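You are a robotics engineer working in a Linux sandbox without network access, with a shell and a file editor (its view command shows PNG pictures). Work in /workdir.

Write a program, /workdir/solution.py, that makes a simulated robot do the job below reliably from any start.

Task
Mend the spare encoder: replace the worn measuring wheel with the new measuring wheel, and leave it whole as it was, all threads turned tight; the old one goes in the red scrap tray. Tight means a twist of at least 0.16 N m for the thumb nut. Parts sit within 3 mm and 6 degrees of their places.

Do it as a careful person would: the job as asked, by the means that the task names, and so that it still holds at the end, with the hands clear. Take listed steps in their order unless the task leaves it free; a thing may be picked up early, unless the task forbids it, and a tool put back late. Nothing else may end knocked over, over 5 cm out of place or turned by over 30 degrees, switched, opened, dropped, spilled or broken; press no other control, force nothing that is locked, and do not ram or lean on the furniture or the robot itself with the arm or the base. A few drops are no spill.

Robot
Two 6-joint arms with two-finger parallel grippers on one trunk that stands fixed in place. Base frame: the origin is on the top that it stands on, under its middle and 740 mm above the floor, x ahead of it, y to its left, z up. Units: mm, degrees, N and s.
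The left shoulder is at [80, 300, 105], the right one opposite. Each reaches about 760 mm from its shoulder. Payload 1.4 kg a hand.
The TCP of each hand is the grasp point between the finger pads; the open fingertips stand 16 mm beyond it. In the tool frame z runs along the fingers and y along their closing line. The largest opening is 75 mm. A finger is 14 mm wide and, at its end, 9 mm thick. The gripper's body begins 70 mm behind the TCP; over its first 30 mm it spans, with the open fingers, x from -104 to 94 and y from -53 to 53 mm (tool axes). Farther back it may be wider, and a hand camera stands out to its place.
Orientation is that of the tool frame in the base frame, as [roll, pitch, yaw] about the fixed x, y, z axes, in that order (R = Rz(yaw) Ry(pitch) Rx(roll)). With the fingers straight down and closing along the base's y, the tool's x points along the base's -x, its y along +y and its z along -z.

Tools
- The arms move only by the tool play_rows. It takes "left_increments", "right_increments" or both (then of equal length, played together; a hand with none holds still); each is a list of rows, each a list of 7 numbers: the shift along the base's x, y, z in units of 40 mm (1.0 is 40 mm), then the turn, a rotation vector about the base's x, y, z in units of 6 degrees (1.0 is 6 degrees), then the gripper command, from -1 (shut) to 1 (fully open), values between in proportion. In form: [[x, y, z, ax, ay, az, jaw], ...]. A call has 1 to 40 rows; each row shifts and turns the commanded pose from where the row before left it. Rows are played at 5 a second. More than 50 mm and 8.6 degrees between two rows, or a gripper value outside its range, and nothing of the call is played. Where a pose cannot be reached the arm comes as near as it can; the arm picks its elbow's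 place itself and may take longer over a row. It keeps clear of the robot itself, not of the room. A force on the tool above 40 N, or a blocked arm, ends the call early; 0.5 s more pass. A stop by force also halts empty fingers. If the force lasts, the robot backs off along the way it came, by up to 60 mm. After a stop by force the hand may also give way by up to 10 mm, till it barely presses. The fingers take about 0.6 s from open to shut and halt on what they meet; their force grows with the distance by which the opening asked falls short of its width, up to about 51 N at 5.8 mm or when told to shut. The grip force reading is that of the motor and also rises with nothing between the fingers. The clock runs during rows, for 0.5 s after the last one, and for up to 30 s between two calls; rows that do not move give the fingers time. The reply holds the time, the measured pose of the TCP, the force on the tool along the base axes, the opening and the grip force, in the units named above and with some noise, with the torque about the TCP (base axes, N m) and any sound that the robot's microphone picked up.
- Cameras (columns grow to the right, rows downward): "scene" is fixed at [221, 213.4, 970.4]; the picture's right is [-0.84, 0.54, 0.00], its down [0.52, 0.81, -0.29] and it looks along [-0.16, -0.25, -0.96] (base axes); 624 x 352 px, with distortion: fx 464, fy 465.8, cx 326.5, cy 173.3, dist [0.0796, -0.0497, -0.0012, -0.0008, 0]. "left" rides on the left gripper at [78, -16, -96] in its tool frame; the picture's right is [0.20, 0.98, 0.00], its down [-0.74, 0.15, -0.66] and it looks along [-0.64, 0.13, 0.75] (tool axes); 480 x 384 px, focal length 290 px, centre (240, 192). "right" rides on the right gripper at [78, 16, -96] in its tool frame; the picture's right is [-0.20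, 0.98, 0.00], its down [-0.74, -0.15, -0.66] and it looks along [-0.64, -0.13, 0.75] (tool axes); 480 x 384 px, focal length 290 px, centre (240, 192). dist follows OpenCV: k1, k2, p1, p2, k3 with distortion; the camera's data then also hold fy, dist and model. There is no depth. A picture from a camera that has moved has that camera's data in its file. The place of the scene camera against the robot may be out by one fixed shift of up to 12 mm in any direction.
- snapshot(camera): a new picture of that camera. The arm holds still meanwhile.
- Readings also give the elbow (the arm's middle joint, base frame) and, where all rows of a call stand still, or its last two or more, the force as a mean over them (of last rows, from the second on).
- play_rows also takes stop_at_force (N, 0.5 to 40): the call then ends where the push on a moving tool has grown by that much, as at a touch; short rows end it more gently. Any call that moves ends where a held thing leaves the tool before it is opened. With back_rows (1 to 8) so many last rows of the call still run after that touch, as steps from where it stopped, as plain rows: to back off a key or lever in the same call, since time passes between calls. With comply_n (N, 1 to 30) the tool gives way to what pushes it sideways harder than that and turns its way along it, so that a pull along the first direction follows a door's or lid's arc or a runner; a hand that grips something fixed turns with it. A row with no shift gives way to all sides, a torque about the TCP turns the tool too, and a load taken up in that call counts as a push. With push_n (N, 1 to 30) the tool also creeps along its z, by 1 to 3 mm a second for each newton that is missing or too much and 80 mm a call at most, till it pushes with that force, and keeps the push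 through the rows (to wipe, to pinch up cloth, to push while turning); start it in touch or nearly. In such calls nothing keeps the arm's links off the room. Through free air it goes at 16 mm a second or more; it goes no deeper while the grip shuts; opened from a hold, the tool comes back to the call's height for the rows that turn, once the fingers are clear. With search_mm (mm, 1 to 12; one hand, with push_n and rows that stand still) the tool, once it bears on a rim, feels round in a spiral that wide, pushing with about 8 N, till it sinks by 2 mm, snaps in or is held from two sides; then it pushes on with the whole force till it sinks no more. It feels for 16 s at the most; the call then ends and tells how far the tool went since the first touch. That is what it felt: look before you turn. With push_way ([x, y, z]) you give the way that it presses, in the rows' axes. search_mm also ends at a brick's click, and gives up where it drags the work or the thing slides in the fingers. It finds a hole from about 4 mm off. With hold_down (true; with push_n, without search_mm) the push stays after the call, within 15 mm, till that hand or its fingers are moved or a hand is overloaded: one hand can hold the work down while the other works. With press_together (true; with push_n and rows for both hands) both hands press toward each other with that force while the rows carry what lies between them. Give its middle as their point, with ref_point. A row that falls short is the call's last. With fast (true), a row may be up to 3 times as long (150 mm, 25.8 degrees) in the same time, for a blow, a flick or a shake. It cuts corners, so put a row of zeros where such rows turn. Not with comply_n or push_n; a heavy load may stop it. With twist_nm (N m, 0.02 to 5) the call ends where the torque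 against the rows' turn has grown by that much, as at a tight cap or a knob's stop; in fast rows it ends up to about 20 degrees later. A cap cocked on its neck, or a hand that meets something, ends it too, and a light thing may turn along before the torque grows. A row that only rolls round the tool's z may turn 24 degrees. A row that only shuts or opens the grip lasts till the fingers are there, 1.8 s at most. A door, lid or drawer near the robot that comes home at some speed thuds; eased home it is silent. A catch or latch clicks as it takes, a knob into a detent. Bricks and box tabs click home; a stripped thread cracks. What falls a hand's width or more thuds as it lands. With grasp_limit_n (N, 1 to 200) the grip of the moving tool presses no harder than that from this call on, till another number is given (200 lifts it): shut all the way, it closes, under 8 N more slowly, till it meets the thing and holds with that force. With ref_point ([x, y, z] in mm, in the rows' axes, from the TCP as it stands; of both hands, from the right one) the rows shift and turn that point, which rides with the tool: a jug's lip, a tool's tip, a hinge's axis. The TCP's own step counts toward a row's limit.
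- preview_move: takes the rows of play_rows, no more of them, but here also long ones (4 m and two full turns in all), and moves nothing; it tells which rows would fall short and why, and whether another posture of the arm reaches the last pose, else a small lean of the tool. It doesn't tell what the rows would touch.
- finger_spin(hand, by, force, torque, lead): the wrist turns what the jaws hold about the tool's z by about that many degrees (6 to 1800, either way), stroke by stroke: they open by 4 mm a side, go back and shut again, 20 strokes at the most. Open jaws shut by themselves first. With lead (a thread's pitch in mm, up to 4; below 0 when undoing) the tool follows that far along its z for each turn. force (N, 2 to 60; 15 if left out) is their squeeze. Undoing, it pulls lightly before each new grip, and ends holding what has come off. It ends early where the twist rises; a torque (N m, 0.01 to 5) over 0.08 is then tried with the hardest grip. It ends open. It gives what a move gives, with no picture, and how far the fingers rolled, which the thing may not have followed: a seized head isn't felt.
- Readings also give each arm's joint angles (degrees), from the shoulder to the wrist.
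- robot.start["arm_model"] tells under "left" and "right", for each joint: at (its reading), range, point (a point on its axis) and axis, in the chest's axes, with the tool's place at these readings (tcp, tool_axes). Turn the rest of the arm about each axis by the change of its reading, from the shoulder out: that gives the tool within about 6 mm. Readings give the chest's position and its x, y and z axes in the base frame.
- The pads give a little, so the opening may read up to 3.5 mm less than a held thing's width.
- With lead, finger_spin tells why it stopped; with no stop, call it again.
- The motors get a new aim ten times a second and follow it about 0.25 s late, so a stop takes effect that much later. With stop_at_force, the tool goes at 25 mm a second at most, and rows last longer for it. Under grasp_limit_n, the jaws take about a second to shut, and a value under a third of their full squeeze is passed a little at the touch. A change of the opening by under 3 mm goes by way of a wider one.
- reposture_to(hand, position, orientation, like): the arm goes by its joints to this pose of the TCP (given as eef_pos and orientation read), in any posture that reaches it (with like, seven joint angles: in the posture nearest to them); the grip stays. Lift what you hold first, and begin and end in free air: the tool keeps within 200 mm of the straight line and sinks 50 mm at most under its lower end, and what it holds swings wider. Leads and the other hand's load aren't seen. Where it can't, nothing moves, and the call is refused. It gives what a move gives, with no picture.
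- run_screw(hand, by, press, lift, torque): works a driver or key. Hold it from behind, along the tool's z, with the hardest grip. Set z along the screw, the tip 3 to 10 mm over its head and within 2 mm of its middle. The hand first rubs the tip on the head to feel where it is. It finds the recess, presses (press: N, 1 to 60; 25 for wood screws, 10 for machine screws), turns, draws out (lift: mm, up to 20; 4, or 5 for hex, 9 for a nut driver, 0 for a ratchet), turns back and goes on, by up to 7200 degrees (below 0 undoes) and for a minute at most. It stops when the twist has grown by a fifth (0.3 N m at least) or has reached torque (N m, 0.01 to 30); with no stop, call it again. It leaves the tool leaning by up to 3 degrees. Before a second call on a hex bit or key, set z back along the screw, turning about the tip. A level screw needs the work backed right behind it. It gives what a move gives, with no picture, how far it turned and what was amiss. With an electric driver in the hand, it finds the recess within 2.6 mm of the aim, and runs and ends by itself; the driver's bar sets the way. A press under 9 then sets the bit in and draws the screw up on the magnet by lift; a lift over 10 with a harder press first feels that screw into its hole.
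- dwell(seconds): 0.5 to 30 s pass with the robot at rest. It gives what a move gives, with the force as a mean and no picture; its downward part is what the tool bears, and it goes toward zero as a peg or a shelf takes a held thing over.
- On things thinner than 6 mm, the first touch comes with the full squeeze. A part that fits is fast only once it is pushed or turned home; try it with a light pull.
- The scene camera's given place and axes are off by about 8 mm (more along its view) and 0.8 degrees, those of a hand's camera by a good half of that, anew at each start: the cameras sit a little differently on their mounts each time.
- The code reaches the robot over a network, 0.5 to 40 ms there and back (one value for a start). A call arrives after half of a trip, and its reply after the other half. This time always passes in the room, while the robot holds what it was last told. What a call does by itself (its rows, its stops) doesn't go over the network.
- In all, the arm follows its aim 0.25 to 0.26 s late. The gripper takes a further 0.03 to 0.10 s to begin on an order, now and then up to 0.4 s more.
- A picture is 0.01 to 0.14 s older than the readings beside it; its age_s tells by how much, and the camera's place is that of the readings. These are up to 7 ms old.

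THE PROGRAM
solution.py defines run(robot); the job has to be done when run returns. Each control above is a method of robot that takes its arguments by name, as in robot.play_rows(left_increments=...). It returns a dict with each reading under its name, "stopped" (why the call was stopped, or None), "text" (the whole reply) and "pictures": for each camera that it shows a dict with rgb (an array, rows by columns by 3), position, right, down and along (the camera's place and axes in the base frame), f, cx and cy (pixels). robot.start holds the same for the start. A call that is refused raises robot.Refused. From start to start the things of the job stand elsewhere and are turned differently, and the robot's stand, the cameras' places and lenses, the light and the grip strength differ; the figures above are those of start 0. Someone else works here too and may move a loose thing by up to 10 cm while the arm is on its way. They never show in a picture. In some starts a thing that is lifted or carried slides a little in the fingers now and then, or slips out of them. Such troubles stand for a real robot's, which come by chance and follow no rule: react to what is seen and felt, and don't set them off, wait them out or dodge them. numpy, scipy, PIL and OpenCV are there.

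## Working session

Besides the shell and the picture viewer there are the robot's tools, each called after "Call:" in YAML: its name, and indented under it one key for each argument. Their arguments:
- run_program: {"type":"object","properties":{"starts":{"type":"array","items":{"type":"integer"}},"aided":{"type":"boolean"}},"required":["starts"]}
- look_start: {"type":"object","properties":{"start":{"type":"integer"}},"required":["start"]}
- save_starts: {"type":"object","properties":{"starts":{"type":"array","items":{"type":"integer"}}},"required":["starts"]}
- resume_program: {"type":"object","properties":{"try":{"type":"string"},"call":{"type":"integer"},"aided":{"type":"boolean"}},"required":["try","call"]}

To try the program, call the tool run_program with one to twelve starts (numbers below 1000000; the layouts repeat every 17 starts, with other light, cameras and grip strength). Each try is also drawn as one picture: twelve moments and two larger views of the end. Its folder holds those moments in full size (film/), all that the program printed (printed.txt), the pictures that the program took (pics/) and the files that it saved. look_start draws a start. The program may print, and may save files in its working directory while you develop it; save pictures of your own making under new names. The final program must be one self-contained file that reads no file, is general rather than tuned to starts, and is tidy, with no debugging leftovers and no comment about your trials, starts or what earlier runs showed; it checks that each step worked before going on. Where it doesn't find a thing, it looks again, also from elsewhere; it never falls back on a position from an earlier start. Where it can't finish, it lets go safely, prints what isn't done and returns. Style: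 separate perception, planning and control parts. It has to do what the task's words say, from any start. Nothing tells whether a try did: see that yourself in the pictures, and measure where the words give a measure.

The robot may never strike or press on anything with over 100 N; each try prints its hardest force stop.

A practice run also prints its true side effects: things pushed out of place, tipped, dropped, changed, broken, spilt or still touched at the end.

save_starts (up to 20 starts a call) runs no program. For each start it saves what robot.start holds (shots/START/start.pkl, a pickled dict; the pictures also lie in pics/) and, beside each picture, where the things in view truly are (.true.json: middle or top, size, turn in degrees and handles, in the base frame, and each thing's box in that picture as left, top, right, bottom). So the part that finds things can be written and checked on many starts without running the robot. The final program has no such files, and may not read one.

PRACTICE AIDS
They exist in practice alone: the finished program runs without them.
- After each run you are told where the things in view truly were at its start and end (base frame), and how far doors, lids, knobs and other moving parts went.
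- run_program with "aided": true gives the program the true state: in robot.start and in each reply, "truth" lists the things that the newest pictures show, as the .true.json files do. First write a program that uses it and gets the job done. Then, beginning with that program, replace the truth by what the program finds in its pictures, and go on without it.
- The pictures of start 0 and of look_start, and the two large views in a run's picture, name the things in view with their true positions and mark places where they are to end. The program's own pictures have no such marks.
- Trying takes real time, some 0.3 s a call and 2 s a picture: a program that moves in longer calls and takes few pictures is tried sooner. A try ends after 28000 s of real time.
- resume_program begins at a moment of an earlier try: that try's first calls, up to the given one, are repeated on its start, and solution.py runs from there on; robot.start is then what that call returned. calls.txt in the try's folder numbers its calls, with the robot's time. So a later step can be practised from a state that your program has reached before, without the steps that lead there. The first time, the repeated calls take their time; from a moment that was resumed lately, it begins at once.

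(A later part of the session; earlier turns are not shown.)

Call:
run_program:
  starts: [0,3,6,7,10,12]
  aided: true

```text
start 0: the program ran to its end; ended at 690 s after 381 calls; force stops 0; side effects: none; picture: runs/015_start0/film.png
truly, at the start (base frame, mm): new measuring wheel middle [151.0, 184.0, 12.0], turned -57.0 degrees; thumb nut middle [130.0, 30.0, 111.0], turned -90.0 degrees; worn measuring wheel middle [130.0, 30.0, 78.0], turned -90.0 degrees; red scrap tray top [245.0, -165.0, 4.0], turned -91.0 degrees; scrap tray middle [245.0, -165.0, 14.0], turned -91.0 degrees
truly, at the end (base frame, mm): new measuring wheel middle [130.0, 30.0, 78.0], turned -89.0 degrees; clamp washer middle [130.0, 30.0, 95.0], turned -97.0 degrees; thumb nut middle [130.0, 30.0, 111.0], turned 29.0 degrees; worn measuring wheel middle [248.0, -164.0, 16.0], turned -117.0 degrees; red scrap tray top [245.0, -165.0, 4.0], turned -91.0 degrees; scrap tray middle [245.0, -165.0, 14.0], turned -91.0 degrees
ise 0.7
rise 0.9
rise 0.4
rise 10.3
set down True [244.9 111.6  -3.3]
fix [ 6.1 -4.1 -3.5  0.8 -0.8 -0.4] 0.98 88
fix [ 6.8 -4.1 -3.8  0.7 -0.8 -0.6] 0.97 122
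miss [ 0.4  0.2  0.8  0.  -0.1  0.2]
set down True [272.4  26.1  -1.7]
fix [-3.1  4.2 -2.2  1.3 -0.2 -3.6] 0.97 84
fix [-3.6  4.5 -3.5  1.4 -0.4 -3.2] 0.94 118
miss [-0.9  0.3  0.2  0.2  0.   0. ]
held worn wheel 1.0 34 [ 3.4 -0.  29.5] [-7.9  0.1]
bore in hand 2.1 9.6
tray [ 246.7 -165.     0. ]
set down True [ 246.8 -164.4    0.1]
table new wheel [157.7 179.2  -3.3] [ 0.6 -0.5] 0.99 84
bore 4.0 10.4
table new wheel [157.6 178.8  -3. ] [ 0.4 -0.5] 0.93 77
miss [-0.3  0.3 -0.1  0.1  0.2  0.1]
held new wheel 0.9 63 [ 3.2  0.1 29.5] [-8.  -0.1]
bore in hand 1.0 12.1
held new wheel 0.87 61 [ 3.1  0.1 29.6] [-7.9 -0. ]
bore in hand 0.5 11.8
fix [ 6.7 -3.8 -3.1  0.7 -1.  -0.4] 0.95 84
held new wheel 0.84 59 [ 3.1  0.  29.6] [-8.  0.]
bore in hand 0.1 11.7
fix [ 6.2 -3.8 -3.3  0.8 -0.8 -0.6] 0.93 76
miss [ 1.6  2.1  2.9 -0.9 -0.9  1. ]
gap -0.3 [ 0.3  0.3 49.4  0.4  0.3 -0.1]
fix [ 5.6 -4.  -3.1  0.9 -0.9 -0.6] 0.97 116
seated [ 0.1 -0.1 -0.2] 0.9634146341463414
table washer [272.8  28.1  -3. ] [-0.3  0.4] 0.84 42
table washer [272.6  27.5  -1.2] [0.  0.2] 0.94 45
miss [-0.3 -0.  -0.1  0.   0.2 -0.2]
held washer 0.97 29 [ 1.3  0.  15.9] [-3.9 -0.1]
held washer 1.0 30 [ 1.2  0.  16.1] [-3.6 -0.7]
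fix [ 7.  -4.6 -3.7  1.  -0.8 -0.5] 0.97 113
held washer 0.93 28 [ 0.9  0.1 16.5] [-2.8 -1. ]
fix [ 6.6 -4.4 -3.3  0.9 -0.8 -0.4] 0.95 110
miss [-0.8  1.  -0.5  0.4 -0.1 -0. ]
gap 1.2 [-0.4 -0.3 23.8  0.6  0.3  0.1]
fix [ 6.3 -4.7 -3.3  0.8 -0.8 -0.5] 0.96 112
seated [ 0.7 -0.7 -1.7] 0.9375
table thumb nut [245.6 112.6  -2.1] [-0.4 -0.2] 0.9 43
table thumb nut [246.5 111.8  -2. ] [-0.9  0.1] 0.94 45
miss [-0.6  0.5 -0.4  0.3  0.3  0.1]
held thumb nut 0.94 30 [ 0.4  0.1 22.5] [ 0.  -0.7]
held thumb nut 0.84 27 [ 0.1  0.2 23. ] [-1.2 -0.8]
fix [ 6.8 -3.9 -3.1  1.  -1.1 -0.6] 0.98 143
held thumb nut 0.85 28 [-0.3  0.3 23.3] [-0.4 -0.8]
fix [ 6.2 -4.3 -2.6  1.  -0.8 -0.7] 0.97 149
miss [ 0.3  1.   0.   0.3  0.  -0. ]
nut at [ -0.4  -0.7 107.5]
nut at [  0.1  -0.2 107.2]
rise 0.7
strokes 17 stopped in row 3 (left hand): the torque grew by the amount asked; the commanded pose is now the measured one
final stopped in row 14 (left hand): the torque grew by the amount asked; the commanded pose is now the measured one 21.50459308516811
fix [ 6.2 -5.4 -3.4  0.6 -0.8 -0.5] 0.97 113
seated [-0.1  0.2  0.7] 0.6875
real time 924

start 3: the program ran to its end; ended at 659 s after 416 calls; force stops 0; side effects: none; picture: runs/015_start3/film.png
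truly, at the start (base frame, mm): new measuring wheel middle [-1.0, 140.0, 12.0], turned -55.0 degrees; thumb nut middle [130.0, 30.0, 111.0], turned -90.0 degrees; worn measuring wheel middle [130.0, 30.0, 78.0], turned -90.0 degrees; red scrap tray top [108.0, -138.0, 4.0], turned -98.0 degrees; scrap tray middle [108.0, -138.0, 14.0], turned -98.0 degrees
truly, at the end (base frame, mm): new measuring wheel middle [130.0, 30.0, 78.0], turned 30.0 degrees; clamp washer middle [130.0, 30.0, 95.0], turned -99.0 degrees; thumb nut middle [130.0, 30.0, 111.0], turned -43.0 degrees; worn measuring wheel middle [115.0, -135.0, 16.0], turned -92.0 degrees; red scrap tray top [108.0, -138.0, 4.0], turned -98.0 degrees; scrap tray middle [108.0, -138.0, 14.0], turned -98.0 degrees
 [258.5  75.7  -2.1]
fix [ 8.7 -2.9 -5.1 -2.4 -1.8  2.4] 0.99 84
fix [ 8.  -3.7 -5.4 -2.4 -1.8  2.9] 0.95 104
miss [-0.3 -0.2 -0.3 -0.1  0.2 -0.1]
held worn wheel 1.0 34 [ 3.   0.1 29.7] [-8.  -0.1]
bore in hand -0.4 10.0
tray [ 113.9 -133.4    0. ]
set down True [ 113.2 -132.7    1.8]
table new wheel [ -4.1 138.5   0.7] [-0.   0.6] 0.92 79
bore 5.0 8.5
table new wheel [ -4.2 139.3   0.2] [0.6 0.8] 0.93 76
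miss [ 0.6  0.4  0.8  0.1 -0.   0.2]
held new wheel 0.9 65 [ 2.5  0.  29.3] [-6.6 -0. ]
bore in hand -0.2 10.6
held new wheel 0.93 66 [ 2.7 -0.  28.9] [-7.1  0.3]
bore in hand -1.7 10.4
fix [ 1.3  4.6 -4.2  0.4 -1.4 -2.1] 0.95 82
held new wheel 0.93 66 [ 2.7 -0.  28.9] [-7.2  0.2]
bore in hand -0.3 10.3
fix [ 3.2  2.8 -3.7  1.2 -0.7 -1.8] 0.95 90
miss [-1.1 -0.5 -1.  -1.8  0.6 -2.1]
gap -0.6 [-0.1  0.3 49.6  0.2  0.1 -0. ]
fix [ 7.1  0.5 -4.   2.   0.9 -1.9] 0.62 77
seated [ 1.9 -0.8 -0.3] 0.9634146341463414
table washer [260.   75.5  -2.1] [0.2 0. ] 0.85 41
table washer [259.8  75.3  -0.7] [ 1.4 -0. ] 0.9 43
miss [ 0.2 -0.4 -0.   0.2 -0.2 -0.1]
held washer 0.97 28 [-0.8 -0.4 16. ] [-3.6  1. ]
held washer 0.97 28 [-0.2 -0.7 15.1] [-4.1  1.5]
fix [ 8.   0.4 -3.6  2.3  1.  -1.8] 0.64 76
held washer 0.97 28 [-0.3 -0.8 15.2] [-4.3  1.7]
fix [ 7.1  0.4 -3.6  2.4  0.8 -1.7] 0.66 78
miss [ 1.8  0.2  0.2 -0.5  0.6 -0. ]
gap 23.4 [-0.2 -0.4  1.7  0.9  0.4 -0.3]
gap 3.8 [-0.4 -0.6 21.2  0.7  0.4 -0.4]
gap 3.8 [-0.2 -0.8 21.3  1.1  1.   0.8]
gap 3.6 [-0.3 -0.8 21.5  1.2  1.   0.8]
gap 3.7 [-0.  -0.6 21.4  0.9  1.1  0.7]
gap 3.6 [-0.7 -0.9 21.5  1.2  1.   0.7]
fix [ 7.9  0.6 -3.6  2.2  0.7 -1.7] 0.65 77
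seated [ 1.8 -0.6  0.6] 0.8863636363636364
table thumb nut [208.8 148.4  -1.4] [-0.5 -0.4] 0.94 45
table thumb nut [209.4 148.1  -1.5] [-0.1 -0.4] 0.88 42
miss [ 0.5 -1.3  0.6 -0.1 -0.2  0.2]
held thumb nut 0.97 32 [-2.2 -0.1 22. ] [0.1 0. ]
held thumb nut 0.88 29 [-2.3 -0.1 22.3] [-1.5  1.1]
fix [ 8.4  3.5 -3.4  0.8  1.5 -1.7] 0.78 126
held thumb nut 0.94 31 [-2.3 -0.2 22.2] [-1.3  1.3]
fix [ 7.3  3.  -3.1  1.2  1.6 -1.8] 0.79 131
miss [ 1.5  1.1 -0.7  0.2 -0.5  0. ]
nut at [  0.1  -2.5 109.8]
nut at [  2.7   1.7 107.8]
rise 0.8
strokes 17 stopped in row 9 (left hand): the torque grew by the amount asked; the commanded pose is now the measured one
final stopped in row 11 (left hand): the torque grew by the amount asked; the commanded pose is now the measured one 14.288893838740336
fix [ 9.5  1.2 -4.   1.5  1.1 -1.8] 0.69 79
seated [1.8 1.2 2.7] 0.6875
real time 896

start 6: the program ran to its end; ended at 297 s after 354 calls; force stops 0; side effects: none; picture: runs/015_start6/film.png
truly, at the start (base frame, mm): new measuring wheel middle [122.0, 191.0, 12.0], turned -83.0 degrees; clamp washer middle [130.0, 30.0, 95.0], turned -90.0 degrees; thumb nut middle [130.0, 30.0, 111.0], turned -90.0 degrees; worn measuring wheel middle [130.0, 30.0, 78.0], turned -90.0 degrees; red scrap tray top [222.0, -146.0, 4.0], turned -88.0 degrees; scrap tray middle [222.0, -146.0, 14.0], turned -88.0 degrees
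truly, at the end (base frame, mm): new measuring wheel middle [122.0, 191.0, 12.0], turned -83.0 degrees; clamp washer middle [259.0, 61.0, 5.0], turned -70.0 degrees; thumb nut middle [209.0, 138.0, 11.0], turned 0.0 degrees; worn measuring wheel middle [225.0, -144.0, 16.0], turned -105.0 degrees; red scrap tray top [223.0, -146.0, 4.0], turned -88.0 degrees; scrap tray middle [223.0, -146.0, 14.0], turned -88.0 degrees
mount 0.987012987012987 [-1.8  0.5 -1.   0.  -0.1 -0.1]
mount 1.0 [ 1.7 -0.6 -1.6 -0.1 -0.3 -0.3]
encoder [133.  45.   0.] [array([ 230.3, -128.9,    0. ]), array([123.8, 205.3,   0. ])]
fix [15.7 24.7 -4.2  3.8 -1.6 -0.4] 0.93 107
fix [18.  22.9 -2.4  3.7 -1.8 -1.1] 0.85 100
miss [ 0.5  0.4  0.8 -0.2  0.3  0.1]
rise 0.6
rise 0.4
rise 0.2
rise 0.6
rise 0.3
rise 0.6
rise 0.6
rise 0.3
rise 0.4
rise 0.5
rise 0.9
rise 0.3
rise 0.4
rise 0.4
rise 0.4
rise 0.3
rise 0.7
rise 0.4
rise 8.0
set down True [219.9 151.4  -2.7]
fix [16.5 24.9 -5.3  3.7 -1.8 -0.3] 0.93 84
fix [15.6 23.7 -3.1  3.7 -1.6 -1. ] 0.98 120
miss [ 0.4 -0.4  1.9 -0.3  0.4  0.1]
set down True [266.3  76.7  -0. ]
fix [-4.3 25.2 -3.5  1.8  0.5  1.7] 1.0 58
fix [-5.7 24.2 -4.   1.8  0.7  1.9] 0.95 120
miss [ 0.2 -0.6  0.2 -0.5  0.1  0.2]
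held worn wheel 1.0 32 [ 3.4  0.  29.7] [-8.5  0.2]
bore in hand 2.6 10.3
tray [ 223.1 -127.7    0. ]
set down True [ 222.6 -127.3    0.6]
table new wheel [128.3 204.8   0.7] [ 0.  -0.2] 0.98 84
bore -23.5 13.2
FAILED the arm cannot hold the new wheel at [128. 205.]
real time 475

start 7: the program ran to its end; ended at 732 s after 589 calls; force stops 0; side effects: none; picture: runs/015_start7/film.png
truly, at the start (base frame, mm): new measuring wheel middle [32.0, 167.0, 12.0], turned -81.0 degrees; thumb nut middle [130.0, 30.0, 111.0], turned -90.0 degrees; worn measuring wheel middle [130.0, 30.0, 78.0], turned -90.0 degrees; red scrap tray top [203.0, -133.0, 4.0], turned -91.0 degrees; scrap tray middle [203.0, -133.0, 14.0], turned -91.0 degrees
truly, at the end (base frame, mm): new measuring wheel middle [130.0, 30.0, 78.0], turned -30.0 degrees; clamp washer middle [129.0, 30.0, 95.0], turned -100.0 degrees; thumb nut middle [130.0, 30.0, 111.0], turned -70.0 degrees; worn measuring wheel middle [206.0, -130.0, 16.0], turned -98.0 degrees; red scrap tray top [203.0, -133.0, 4.0], turned -91.0 degrees; scrap tray middle [203.0, -133.0, 14.0], turned -91.0 degrees
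0.7  -0.2]
again: the fingers missed the new wheel
search new wheel [ 19.4 166.2   0. ]
table new wheel [ 18.8 167.    1.1] [-0.5  0.2] 0.86 74
bore -22.0 5.8
table new wheel [ 18.1 166.3   1.3] [-0.4  0.1] 0.84 69
miss [ 4.9  3.3 -0.4  0.5 -2.5 -0.1]
held new wheel 0.88 63 [ 5.5  0.9 29.9] [-7.7 -2.9]
bore in hand 28.2 6.5
held new wheel 0.53 36 [-1.4  0.5 33.4] [ 7.2 -4.1]
bore in hand 12.1 1.8
fix [-12.3  18.3  -7.6   2.6   1.8   0.4] 0.97 67
held new wheel 0.53 36 [-1.1 -0.2 31.4] [ 5.3 -2.3]
bore in hand -28.4 1.5
fix [-11.8  17.9  -7.2   2.6   1.9   0.4] 0.98 63
miss [ 0.9 -0.7 -0.2 -0.3  0.3 -0.6]
gap 48.8 [ 0.4 -0.9  0.2 -0.3  0.  -0.2]
gap 29.0 [ 2.3 -5.7 20.   0.3 -0.3 -0.2]
gap 12.4 [-0.4  1.7 36.6  1.3  0.  -0.1]
gap 5.6 [-0.7  2.4 43.4  1.   0.2  0.3]
gap 0.3 [-0.3  2.8 48.7  1.1  0.   0.4]
fix [-9.4 16.3 -7.6  3.3  3.1  0.3] 0.93 82
seated [-0.1  0.1  0.1] 0.8648648648648649
table washer [248.9  72.4  -1.2] [-0.2  0. ] 0.86 42
table washer [248.5  72.5  -0.8] [ 0.6 -0.1] 0.9 43
miss [-0.6 -0.8  0.6 -0.2  0.1  0.1]
held washer 0.97 28 [ 0.1 -0.4 15. ] [-1.9  0.2]
held washer 0.97 28 [-0.1 -0.4 15.1] [-1.5 -0.2]
fix [-7.1 17.  -6.5  3.7  3.   1.1] 0.93 103
held washer 0.93 27 [-0.5 -0.4 15.6] [-0.6  0. ]
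fix [-7.  17.2 -6.5  3.7  2.9  1. ] 0.95 105
miss [-0.1  0.4  0.1  0.7  0.4  0. ]
gap 23.1 [-0.6  0.2  1.9  1.3  0.4 -0.2]
gap 14.5 [ 0.8 -1.6 10.5  0.7 -0.   0.4]
gap 2.6 [ 0.3 -1.2 22.4  0.2 -0.1 -0.3]
gap 2.7 [-0.1 -1.4 22.3  0.8  0.  -0.1]
gap 2.8 [ 0.3 -1.5 22.2  1.1 -0.   0.3]
gap 2.8 [-0.  -1.4 22.2  0.9 -0.1  0.4]
fix [-8.2 16.2 -6.1  3.7  2.7  0.9] 0.95 106
seated [-0.9  0.7  2.1] 0.8958333333333334
table thumb nut [197.6 142.3  -2.1] [-0.3 -0.4] 0.9 43
table thumb nut [198.1 141.2  -2.7] [-0.4 -0.3] 0.88 42
miss [-0.2 -0.6  0.5 -0.1  0.   0.1]
held thumb nut 0.94 31 [-0.4 -0.  20.8] [ 0.2 -0.4]
held thumb nut 0.85 28 [-0.7  0.  21.1] [-0.  -0.3]
fix [-8.1 16.1 -4.6  3.2  3.2  0.9] 0.96 133
held thumb nut 0.88 29 [-0.8  0.  21.2] [ 0.1 -0.2]
fix [-3.9 15.9 -4.7  3.3  5.2  0.7] 0.71 98
miss [-3.7  1.1 -0.  -0.  -2.2  0. ]
nut at [ -0.4  -0.7 111. ]
nut at [  1.9  -2.8 112.4]
rise 0.6
strokes 17 stopped in row 16 (left hand): the torque grew by the amount asked; the commanded pose is now the measured one
final stopped in row 12 (left hand): the torque grew by the amount asked; the commanded pose is now the measured one 17.34599445144076
fix [-7.4 15.9 -6.4  3.7  2.8  1.1] 0.96 104
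seated [-0.5  0.9  2.3] 0.6458333333333334
real time 958

start 10: the program ran to its end; ended at 615 s after 416 calls; force stops 0; side effects: none; picture: runs/015_start10/film.png
truly, at the start (base frame, mm): new measuring wheel middle [165.0, 234.0, 12.0], turned -79.0 degrees; clamp washer middle [130.0, 30.0, 95.0], turned -90.0 degrees; thumb nut middle [130.0, 30.0, 111.0], turned -90.0 degrees; worn measuring wheel middle [130.0, 30.0, 78.0], turned -90.0 degrees; red scrap tray top [239.0, -118.0, 4.0], turned -91.0 degrees; scrap tray middle [239.0, -118.0, 14.0], turned -91.0 degrees
truly, at the end (base frame, mm): new measuring wheel middle [130.0, 30.0, 78.0], turned -151.0 degrees; clamp washer middle [130.0, 30.0, 95.0], turned -99.0 degrees; thumb nut middle [130.0, 30.0, 111.0], turned -71.0 degrees; worn measuring wheel middle [239.0, -118.0, 16.0], turned -103.0 degrees; red scrap tray top [239.0, -118.0, 4.0], turned -91.0 degrees; scrap tray middle [239.0, -118.0, 14.0], turned -91.0 degrees
2.3]
fix [-12.7  14.   -0.7   2.1   0.   -2.8] 0.96 79
fix [-12.7  14.4  -1.4   2.1  -0.6  -2.8] 0.96 119
miss [-0.3  0.  -0.1  0.1  0.2 -0.1]
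held worn wheel 1.0 32 [ 2.5 -0.  29.9] [-8.  0.]
bore in hand -0.0 9.9
tray [ 229.8 -111.2    0. ]
set down True [ 230.4 -110.3    1.1]
table new wheel [160.2 239.1  -3. ] [ 0.4 -0.7] 0.89 75
bore -17.9 8.2
table new wheel [160.5 238.8  -3.2] [ 0.2 -0.9] 0.91 74
miss [ 0.4 -0.9  0.2 -0.3 -0.1  0.1]
held new wheel 0.94 64 [ 2.9  0.3 29.5] [-7.4 -0.9]
bore in hand 0.4 10.7
held new wheel 0.91 62 [ 2.8  0.4 29.6] [-7.4 -0.9]
bore in hand 0.8 11.2
fix [-3.1  6.1 -3.8  0.6 -0.7  1.1] 0.98 80
held new wheel 0.93 64 [ 2.8  0.4 29.6] [-7.5 -0.8]
bore in hand 0.1 10.8
fix [-3.3  6.1 -3.5  0.7 -0.7  1.1] 0.96 75
miss [-0.9  0.3  0.8 -0.8 -0.3  0.2]
gap -0.4 [-0.3 -0.1 49.4  0.5  0.2 -0.1]
fix [-3.3  5.5 -3.6  0.9 -0.5  1.1] 0.97 112
seated [ 0.1 -0.1 -0.1] 0.95
table washer [260.7  65.3  -1.3] [0.  0.1] 0.83 40
table washer [260.5  65.1  -0.7] [ 0.5 -0. ] 0.9 43
miss [-0.4 -0.4  0.5 -0.1 -0.   0. ]
held washer 0.93 28 [ 1.2 -0.3 14.9] [-2.2  0.3]
held washer 0.97 29 [ 1.2 -0.3 14.7] [-1.9 -0.9]
fix [-3.1  5.1 -3.7  1.2 -0.6  1.2] 0.91 102
held washer 0.93 28 [ 1.7 -0.3 14.1] [-2.9 -1.6]
fix [-4.4  5.1 -4.   1.2 -0.7  1. ] 0.95 107
miss [ 1.2  1.2 -0.7 -1.9  1.  -0. ]
gap 23.0 [-0.2 -0.1  2.   0.2  0.3 -0.2]
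gap 3.1 [ 1.2 -1.1 21.9 -0.  -0.3 -0.2]
gap 3.0 [ 0.6 -1.3 22.   0.3  0.1  0.3]
gap 2.9 [ 0.7 -1.4 22.1  0.2  0.3  0.5]
gap 3.0 [ 0.5 -1.3 22.   0.4  0.   0.5]
gap 2.9 [ 0.6 -1.3 22.1  0.2  0.3  0.7]
fix [-3.8  5.6 -3.7  0.8 -0.3  1. ] 0.97 103
seated [0.4 0.5 0.8] 0.8541666666666666
table thumb nut [219.  143.8  -1.3] [-0.8 -0.4] 0.92 44
table thumb nut [218.5 143.8  -1.6] [-1.  -0.6] 0.92 44
miss [-0.1 -0.1 -0.2  0.   0.1  0.1]
held thumb nut 0.97 32 [-0.6 -0.  22.1] [-0.  -0.4]
held thumb nut 0.85 28 [-1.   0.  22.5] [-0.6 -0.1]
fix [-1.6  6.  -3.2  0.7 -0.5  1.1] 0.98 136
held thumb nut 0.82 27 [-1.5  0.  22.9] [-0.3  0.3]
fix [ 2.5  6.5 -3.5  0.6  1.6  1.1] 0.74 107
miss [-5.1  1.9  2.   0.5 -2.3  0. ]
nut at [ -0.7  -0.2 109.3]
nut at [  5.1  -0.8 107.4]
rise 0.7
strokes 17 stopped in row 13 (left hand): the torque grew by the amount asked; the commanded pose is now the measured one
final stopped in row 9 (left hand): the torque grew by the amount asked; the commanded pose is now the measured one 11.408483003518356
fix [-2.9  5.  -3.9  0.5 -0.6  1.2] 0.95 110
seated [-0.4  0.9  1.9] 0.7083333333333334
real time 844

start 12: the program ran to its end; ended at 243 s after 142 calls; force stops 0; side effects: none; picture: runs/015_start12/film.png
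truly, at the start (base frame, mm): new measuring wheel middle [38.0, 120.0, 12.0], turned -104.0 degrees; thumb nut middle [130.0, 30.0, 111.0], turned -90.0 degrees; worn measuring wheel middle [130.0, 30.0, 78.0], turned -90.0 degrees; red scrap tray top [198.0, -120.0, 4.0], turned -71.0 degrees; scrap tray middle [198.0, -120.0, 14.0], turned -71.0 degrees
truly, at the end (base frame, mm): new measuring wheel middle [38.0, 120.0, 12.0], turned -104.0 degrees; clamp washer middle [266.0, 76.0, 5.0], turned 75.0 degrees; worn measuring wheel middle [130.0, 30.0, 78.0], turned -90.0 degrees; red scrap tray top [198.0, -120.0, 4.0], turned -71.0 degrees; scrap tray middle [198.0, -120.0, 14.0], turned -71.0 degrees
mount 0.9736842105263158 [-4.6 -2.1  3.7  0.1 -0.1 -0. ]
mount 0.987012987012987 [-0.7 -0.8 -1.3 -0.2 -0.2  0.1]
encoder [128.  38.   0.] [array([ 197.8, -111.4,    0. ]), array([ 34.8, 126.8,   0. ])]
fix [ 6.   5.3 -2.4  2.1 -3.6 -3.4] 1.0 86
fix [ 5.5  1.6 -1.6  1.3 -3.6 -4.1] 0.86 95
miss [ 0.1  0.8  0.   0.1 -0.2  0.4]
rise 0.6
rise 0.4
rise 0.3
rise 0.6
rise 0.5
rise 0.5
rise 0.6
rise 0.6
rise 0.4
rise 0.6
rise 0.5
rise 0.6
rise 0.5
rise 0.3
rise 0.4
rise 0.4
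rise 0.5
rise 0.6
rise 6.4
set down True [210.3 149.5  -0.4]
fix [ 6.   5.5 -2.9  1.8 -3.9 -3.3] 0.98 82
fix [ 5.2  5.7 -3.7  1.5 -3.4 -4.6] 0.94 116
miss [ 0.7  0.6  0.3  0.3 -0.3 -0.2]
FAILED the washer slipped out of the fingers
real time 341
```

```bash
cd /workdir && wc -l src/*.py dev/tail.py && cat src/a_geometry.py src/b_edges.py
```

```text
   99 src/a_geometry.py
  195 src/b_edges.py
  171 src/c_models.py
   76 src/d_table.py
  103 src/e_planning.py
  228 src/f_control.py
  346 src/z_job.py
   38 dev/tail.py
 1256 total
"""Replace the measuring wheel of the spare encoder.

The arms' readings are only roughly true, so every close move is aimed by the hand's own camera:
models of the fingers, the encoder and the loose parts are fitted to the edges in its pictures.

Parts: geometry, perception, planning, control, the job.  Units: mm, degrees, N, N m.
"""
from dataclasses import dataclass

import cv2
import numpy as np
from scipy.ndimage import map_coordinates
from scipy.spatial.transform import Rotation


class Trouble(Exception):
    """A step did not work and cannot be put right."""


class Retry(Exception):
    """A step did not work, but may when begun anew."""


# =====================================================================================
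# Geometry: poses are 4 x 4 matrices
# =====================================================================================

def pose(position=(0, 0, 0), turn=(0, 0, 0)):
    """Pose from a position and a rotation vector."""
    matrix = np.eye(4)
    matrix[:3, :3] = Rotation.from_rotvec(np.asarray(turn, float), degrees=True).as_matrix()
    matrix[:3, 3] = position
    return matrix


def pose_from_axes(position, x, y, z):
    matrix = pose(position)
    matrix[:3, :3] = Rotation.from_matrix(np.array([x, y, z], float).T).as_matrix()
    return matrix


def inverse(matrix):
    return np.linalg.inv(matrix)


def carry(matrix, points):
    return np.asarray(points, float) @ matrix[:3, :3].T + matrix[:3, 3]


def place_of(matrix):
    return matrix[:3, 3].copy()


def difference(start, end):
    """Shift and rotation vector, both in the outer axes, that lead from one pose to another."""
    turn = Rotation.from_matrix(end[:3, :3] @ start[:3, :3].T).as_rotvec(degrees=True)
    return np.r_[end[:3, 3] - start[:3, 3], turn]


def nudged(matrix, shift=(0, 0, 0), turn=(0, 0, 0), pivot=None):
    """The pose turned about a pivot (its own origin by default) and shifted, in the outer axes."""
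    pivot = place_of(matrix) if pivot is None else np.asarray(pivot, float)
    return pose(pivot + shift, turn) @ pose(-pivot) @ matrix


def raised(matrix, height):
    return nudged(matrix, (0, 0, height))


def tool_pose(position, heading, lean=0.0):
    """Fingers down, the camera looking towards the heading; a lean swings the tips that way."""
    return pose(position, (0, 0, heading)) @ pose(turn=(0, 180 - lean, 0))


def bearing(vector):
    return float(np.degrees(np.arctan2(vector[1], vector[0])))


def direction(angle):
    angle = np.radians(angle)
    return np.stack([np.cos(angle), np.sin(angle), np.zeros_like(angle)], -1)


def heading_of(tool):
    return wrapped(bearing(tool[:3, 1]) - 90)


def tilt_of(matrix):
    return float(np.degrees(np.arccos(np.clip(matrix[2, 2], -1, 1))))


def wrapped(angle, period=360.0):
    return (angle + period / 2) % period - period / 2


def length(vector):
    return float(np.linalg.norm(vector))


# =====================================================================================
# Perception: pictures, and fitting a model's edges to them
# =====================================================================================

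class Picture:
    """An undistorted picture with the channels in which edges are sought."""

    def __init__(self, data):
        self.focal = np.array([data["f"], data.get("fy", data["f"])], float)
        self.centre = np.array([data["cx"], data["cy"]], float) - 0.5
        self.stated_pose = pose_from_axes(data["position"], data["right"], data["down"], data["along"])
        rgb = np.ascontiguousarray(data["rgb"], np.uint8)
        if data.get("dist") is not None:
            lens = np.diag([*self.focal, 1.0])
            lens[:2, 2] = self.centre
            rgb = cv2.undistort(rgb, lens, np.asarray(data["dist"], float))
        self.rgb = rgb.astype(np.float32)
        self.size = np.array(rgb.shape[1::-1])
        grey = self.rgb.mean(2)
        red, green, blue = np.log(self.rgb + 8).transpose(2, 0, 1)
        self.channels = {"light": 2.5 * grey / np.percentile(grey, 75), "blue": 2 * (blue - red),
                         "gold": 1.5 * (green - blue), "red": red - green}
        self.covered = np.zeros(grey.shape, bool)

    def project(self, points):
        """Pixels of points given in the camera's frame."""
        return points[..., :2] / np.maximum(points[..., 2:], 1.0) * self.focal + self.centre

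    def shows(self, pixels):
        inside = ((pixels > 3) & (pixels < self.size - 4)).all(-1)
        column, row = np.moveaxis(np.clip(pixels, 0, self.size - 1).astype(int), -1, 0)
        return inside & ~self.covered[row, column]

    def cover(self, points, margin=4):
        """Mark as hidden the convex outline of points given in the camera's frame."""
        mask = np.zeros(self.covered.shape, np.uint8)
        hull = cv2.convexHull(np.clip(self.project(points), -2000, 2000).round().astype(np.int32))
        cv2.fillConvexPoly(mask, hull, 1)
        cv2.polylines(mask, [hull], True, 1, 2 * margin)
        self.covered |= mask > 0

    def sample(self, channel, pixels):
        return map_coordinates(self.channels[channel], [pixels[..., 1], pixels[..., 0]], order=1, mode="nearest")


@dataclass
class Edge:
    """Points on a model's edge.  The channel rises (sign 1), falls (-1) or just changes (0) outwards."""
    points: np.ndarray
    along: np.ndarray
    outward: np.ndarray
    channel: str
    sign: int

    def only(self, keep):
        return Edge(self.points[keep], self.along[keep], self.outward[keep], self.channel, self.sign)

    def in_picture(self, picture, in_camera):
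        """The points' pixels and the edge's outward normals there."""
        pixels, ahead, outside = (picture.project(carry(in_camera, self.points + 0.1 * step))
                                  for step in (0, self.along, self.outward))
        normals = (ahead - pixels)[:, ::-1] * [1, -1]
        normals /= np.linalg.norm(normals, axis=1, keepdims=True) + 1e-12
        return pixels, normals * np.sign(((outside - pixels) * normals).sum(1, keepdims=True))


def line_edge(start, end, outward, count, channel, sign, trim=0.1):
    start, end = np.asarray(start, float), np.asarray(end, float)
    points = start + np.linspace(trim, 1 - trim, count)[:, None] * (end - start)
    along = np.tile((end - start) / length(end - start), (count, 1))
    return Edge(points, along, np.tile(np.asarray(outward, float), (count, 1)), channel, sign)


def ring_edge(eye, radius, height, side, channel, sign, count=48, middle=(0, 0)):
    """A level circle: its "near" or "far" half as seen from the eye, or "all" of it."""
    angles = np.arange(count) * 360 / count
    outward = direction(angles)
    edge = Edge(outward * radius + [*middle, height], direction(angles + 90), outward, channel, sign)
    facing = outward[:, :2] @ (eye[:2] - middle) - radius
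    return edge.only({"near": facing > 0, "far": facing <= 0, "all": np.ones(count, bool)}[side])


def behind_cylinders(points, eye, cylinders, margin=1.5):
    """Which points are hidden by upright cylinders (radius, foot, top) on the z axis, their own apart."""
    sight = eye - points
    closest = -(points[:, :2] * sight[:, :2]).sum(1) / (sight[:, :2] ** 2).sum(1)
    spread = np.linalg.norm(points[:, :2], axis=1)
    hidden = np.zeros(len(points), bool)
    for radius, foot, top in cylinders:
        enter, leave = np.maximum((foot - points[:, 2]) / sight[:, 2], 0), (top - points[:, 2]) / sight[:, 2]
        nearest = points[:, :2] + np.clip(closest, enter, np.maximum(leave, enter))[:, None] * sight[:, :2]
        own = (points[:, 2] > top - 1) | ((spread < radius + margin) & (points[:, 2] > foot - 1))
        hidden |= ~own & (np.linalg.norm(nearest, axis=1) < radius + margin)
    return hidden


def cylinder_points(radius, foot, top):
    ring = direction(np.arange(0, 360, 15.0)) * radius
    return np.vstack([ring + [0, 0, foot], ring + [0, 0, top]])


def strongest_steps(picture, edge, pixels, normals, reach):
    """Along each normal: the offset and the strength of the best step of the edge's kind."""
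    offsets = np.arange(-reach - 1.5, reach + 1.51, 0.5)
    line = pixels[:, None] + offsets[:, None] * normals[:, None]
    sideways = (normals[:, ::-1] * [1, -1])[:, None]
    profile = np.mean([picture.sample(edge.channel, line + k * sideways) for k in (-1, 0, 1)], 0)
    slope = (profile[:, 4:] + profile[:, 3:-1] - profile[:, 1:-3] - profile[:, :-4]) / 2
    slope = slope * edge.sign if edge.sign else np.abs(slope)
    before, here, after, offsets = slope[:, :-2], slope[:, 1:-1], slope[:, 2:], offsets[3:-3]
    merit = here * (here >= before) * (here >= after) * np.exp(-0.5 * (offsets / reach) ** 2)
    best = np.arange(len(pixels)), merit.argmax(1)
    bend = np.minimum(before[best] - 2 * here[best] + after[best], -1e-6)
    return offsets[best[1]] + 0.25 * (before[best] - after[best]) / bend, np.where(merit[best] > 0, here[best], 0)


@dataclass
class Fit:
    """A fitted pose, the share of the visible model points that lie on an edge, and their number."""
    pose: np.ndarray
    share: float
    support: int


def visible_edges(picture, model, in_camera):
    """(edge, pixels, normals) for what the picture can show of a model."""
    found = []
    for edge in model(place_of(inverse(in_camera))):
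        pixels, normals = edge.in_picture(picture, in_camera)
        keep = picture.shows(pixels)
        if keep.any():
            found.append((edge.only(keep), pixels[keep], normals[keep]))
    return found


def fit_model(picture, camera, model, start, doubt, reaches=(8, 5, 3, 2, 1.5), expected=None, pivot=None):
    """Pose of a model (a function from the eye's place to edges) that lays it on the picture's edges.

    All poses share one frame.  The doubt says, for each shift and each turn about the pivot,
    how far the model may be from where it is expected.
    """
    expected = start if expected is None else expected
    pivot = place_of(expected) if pivot is None else pivot
    to_camera, stiffness = inverse(camera), 1 / np.asarray(doubt, float) ** 2
    state = difference(pose(pivot), start @ inverse(expected) @ pose(pivot))

    def placed(change):
        return nudged(expected, change[:3], change[3:], pivot)

    misses, shown = np.zeros(0), 0
    for reach in reaches:
        matches, shown = [np.zeros((0, 7))], 0
        for edge, pixels, normals in visible_edges(picture, model, to_camera @ placed(state)):
            offsets, strengths = strongest_steps(picture, edge, pixels, normals, reach)
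            matches.append(np.c_[edge.points, pixels + normals * offsets[:, None], normals][strengths > 0.08])
            shown += len(pixels)
        points, targets, normals = np.split(np.vstack(matches), [3, 5], axis=1)

        def gaps(change):
            return ((picture.project(carry(to_camera @ placed(change), points)) - targets) * normals).sum(1)

        misses = gaps(state)
        slopes = np.stack([(gaps(state + 0.01 * step) - misses) / 0.01 for step in np.eye(6)], 1)
        scale, step = reach / 4, np.zeros(6)
        for _ in range(6):
            weights = 1 / (scale ** 2 + (misses + slopes @ step) ** 2) / 2
            normal_matrix = slopes.T @ (slopes * weights[:, None]) + np.diag(stiffness)
            step = -np.linalg.solve(normal_matrix, slopes.T @ (weights * misses) + stiffness * state)
        state = state + step
        misses = gaps(state)
    support = int((np.abs(misses) < 0.7).sum())
    return Fit(placed(state), support / max(shown, 1), support)


def swing_onto_edges(picture, camera, model, start, span, blur=2.5):
    """The model swung about the camera, by up to span pixels, to where its edges answer best."""
    shifts = np.stack(np.meshgrid(*[np.arange(-span, span + 1, 2)] * 2), -1).reshape(-1, 1, 2)
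    score = -2e-4 * (shifts[:, 0] ** 2).sum(1) / span
    seen = visible_edges(picture, model, inverse(camera) @ start)
    if not seen:
        return start
    for edge, pixels, normals in seen:
        smooth = cv2.GaussianBlur(picture.channels[edge.channel], (0, 0), blur)
        column, row = np.moveaxis(np.clip(pixels + shifts, 0, picture.size - 1).round().astype(int), -1, 0)
        down, right = np.gradient(smooth)
        slope = right[row, column] * normals[:, 0] + down[row, column] * normals[:, 1]
        slope = slope * edge.sign if edge.sign else np.abs(slope) / 2
        score = score + (np.tanh(slope / 0.08) * picture.shows(pixels + shifts)).sum(1)
    middle = np.vstack([pixels for _, pixels, _ in seen]).mean(0)
    old, new = (camera[:3, :3] @ np.r_[(pixel - picture.centre) / picture.focal, 1]
                for pixel in (middle, middle + shifts[score.argmax(), 0]))
    turn = np.degrees(np.cross(old, new) / length(old) / length(new))
    return nudged(start, turn=turn, pivot=place_of(camera))
```

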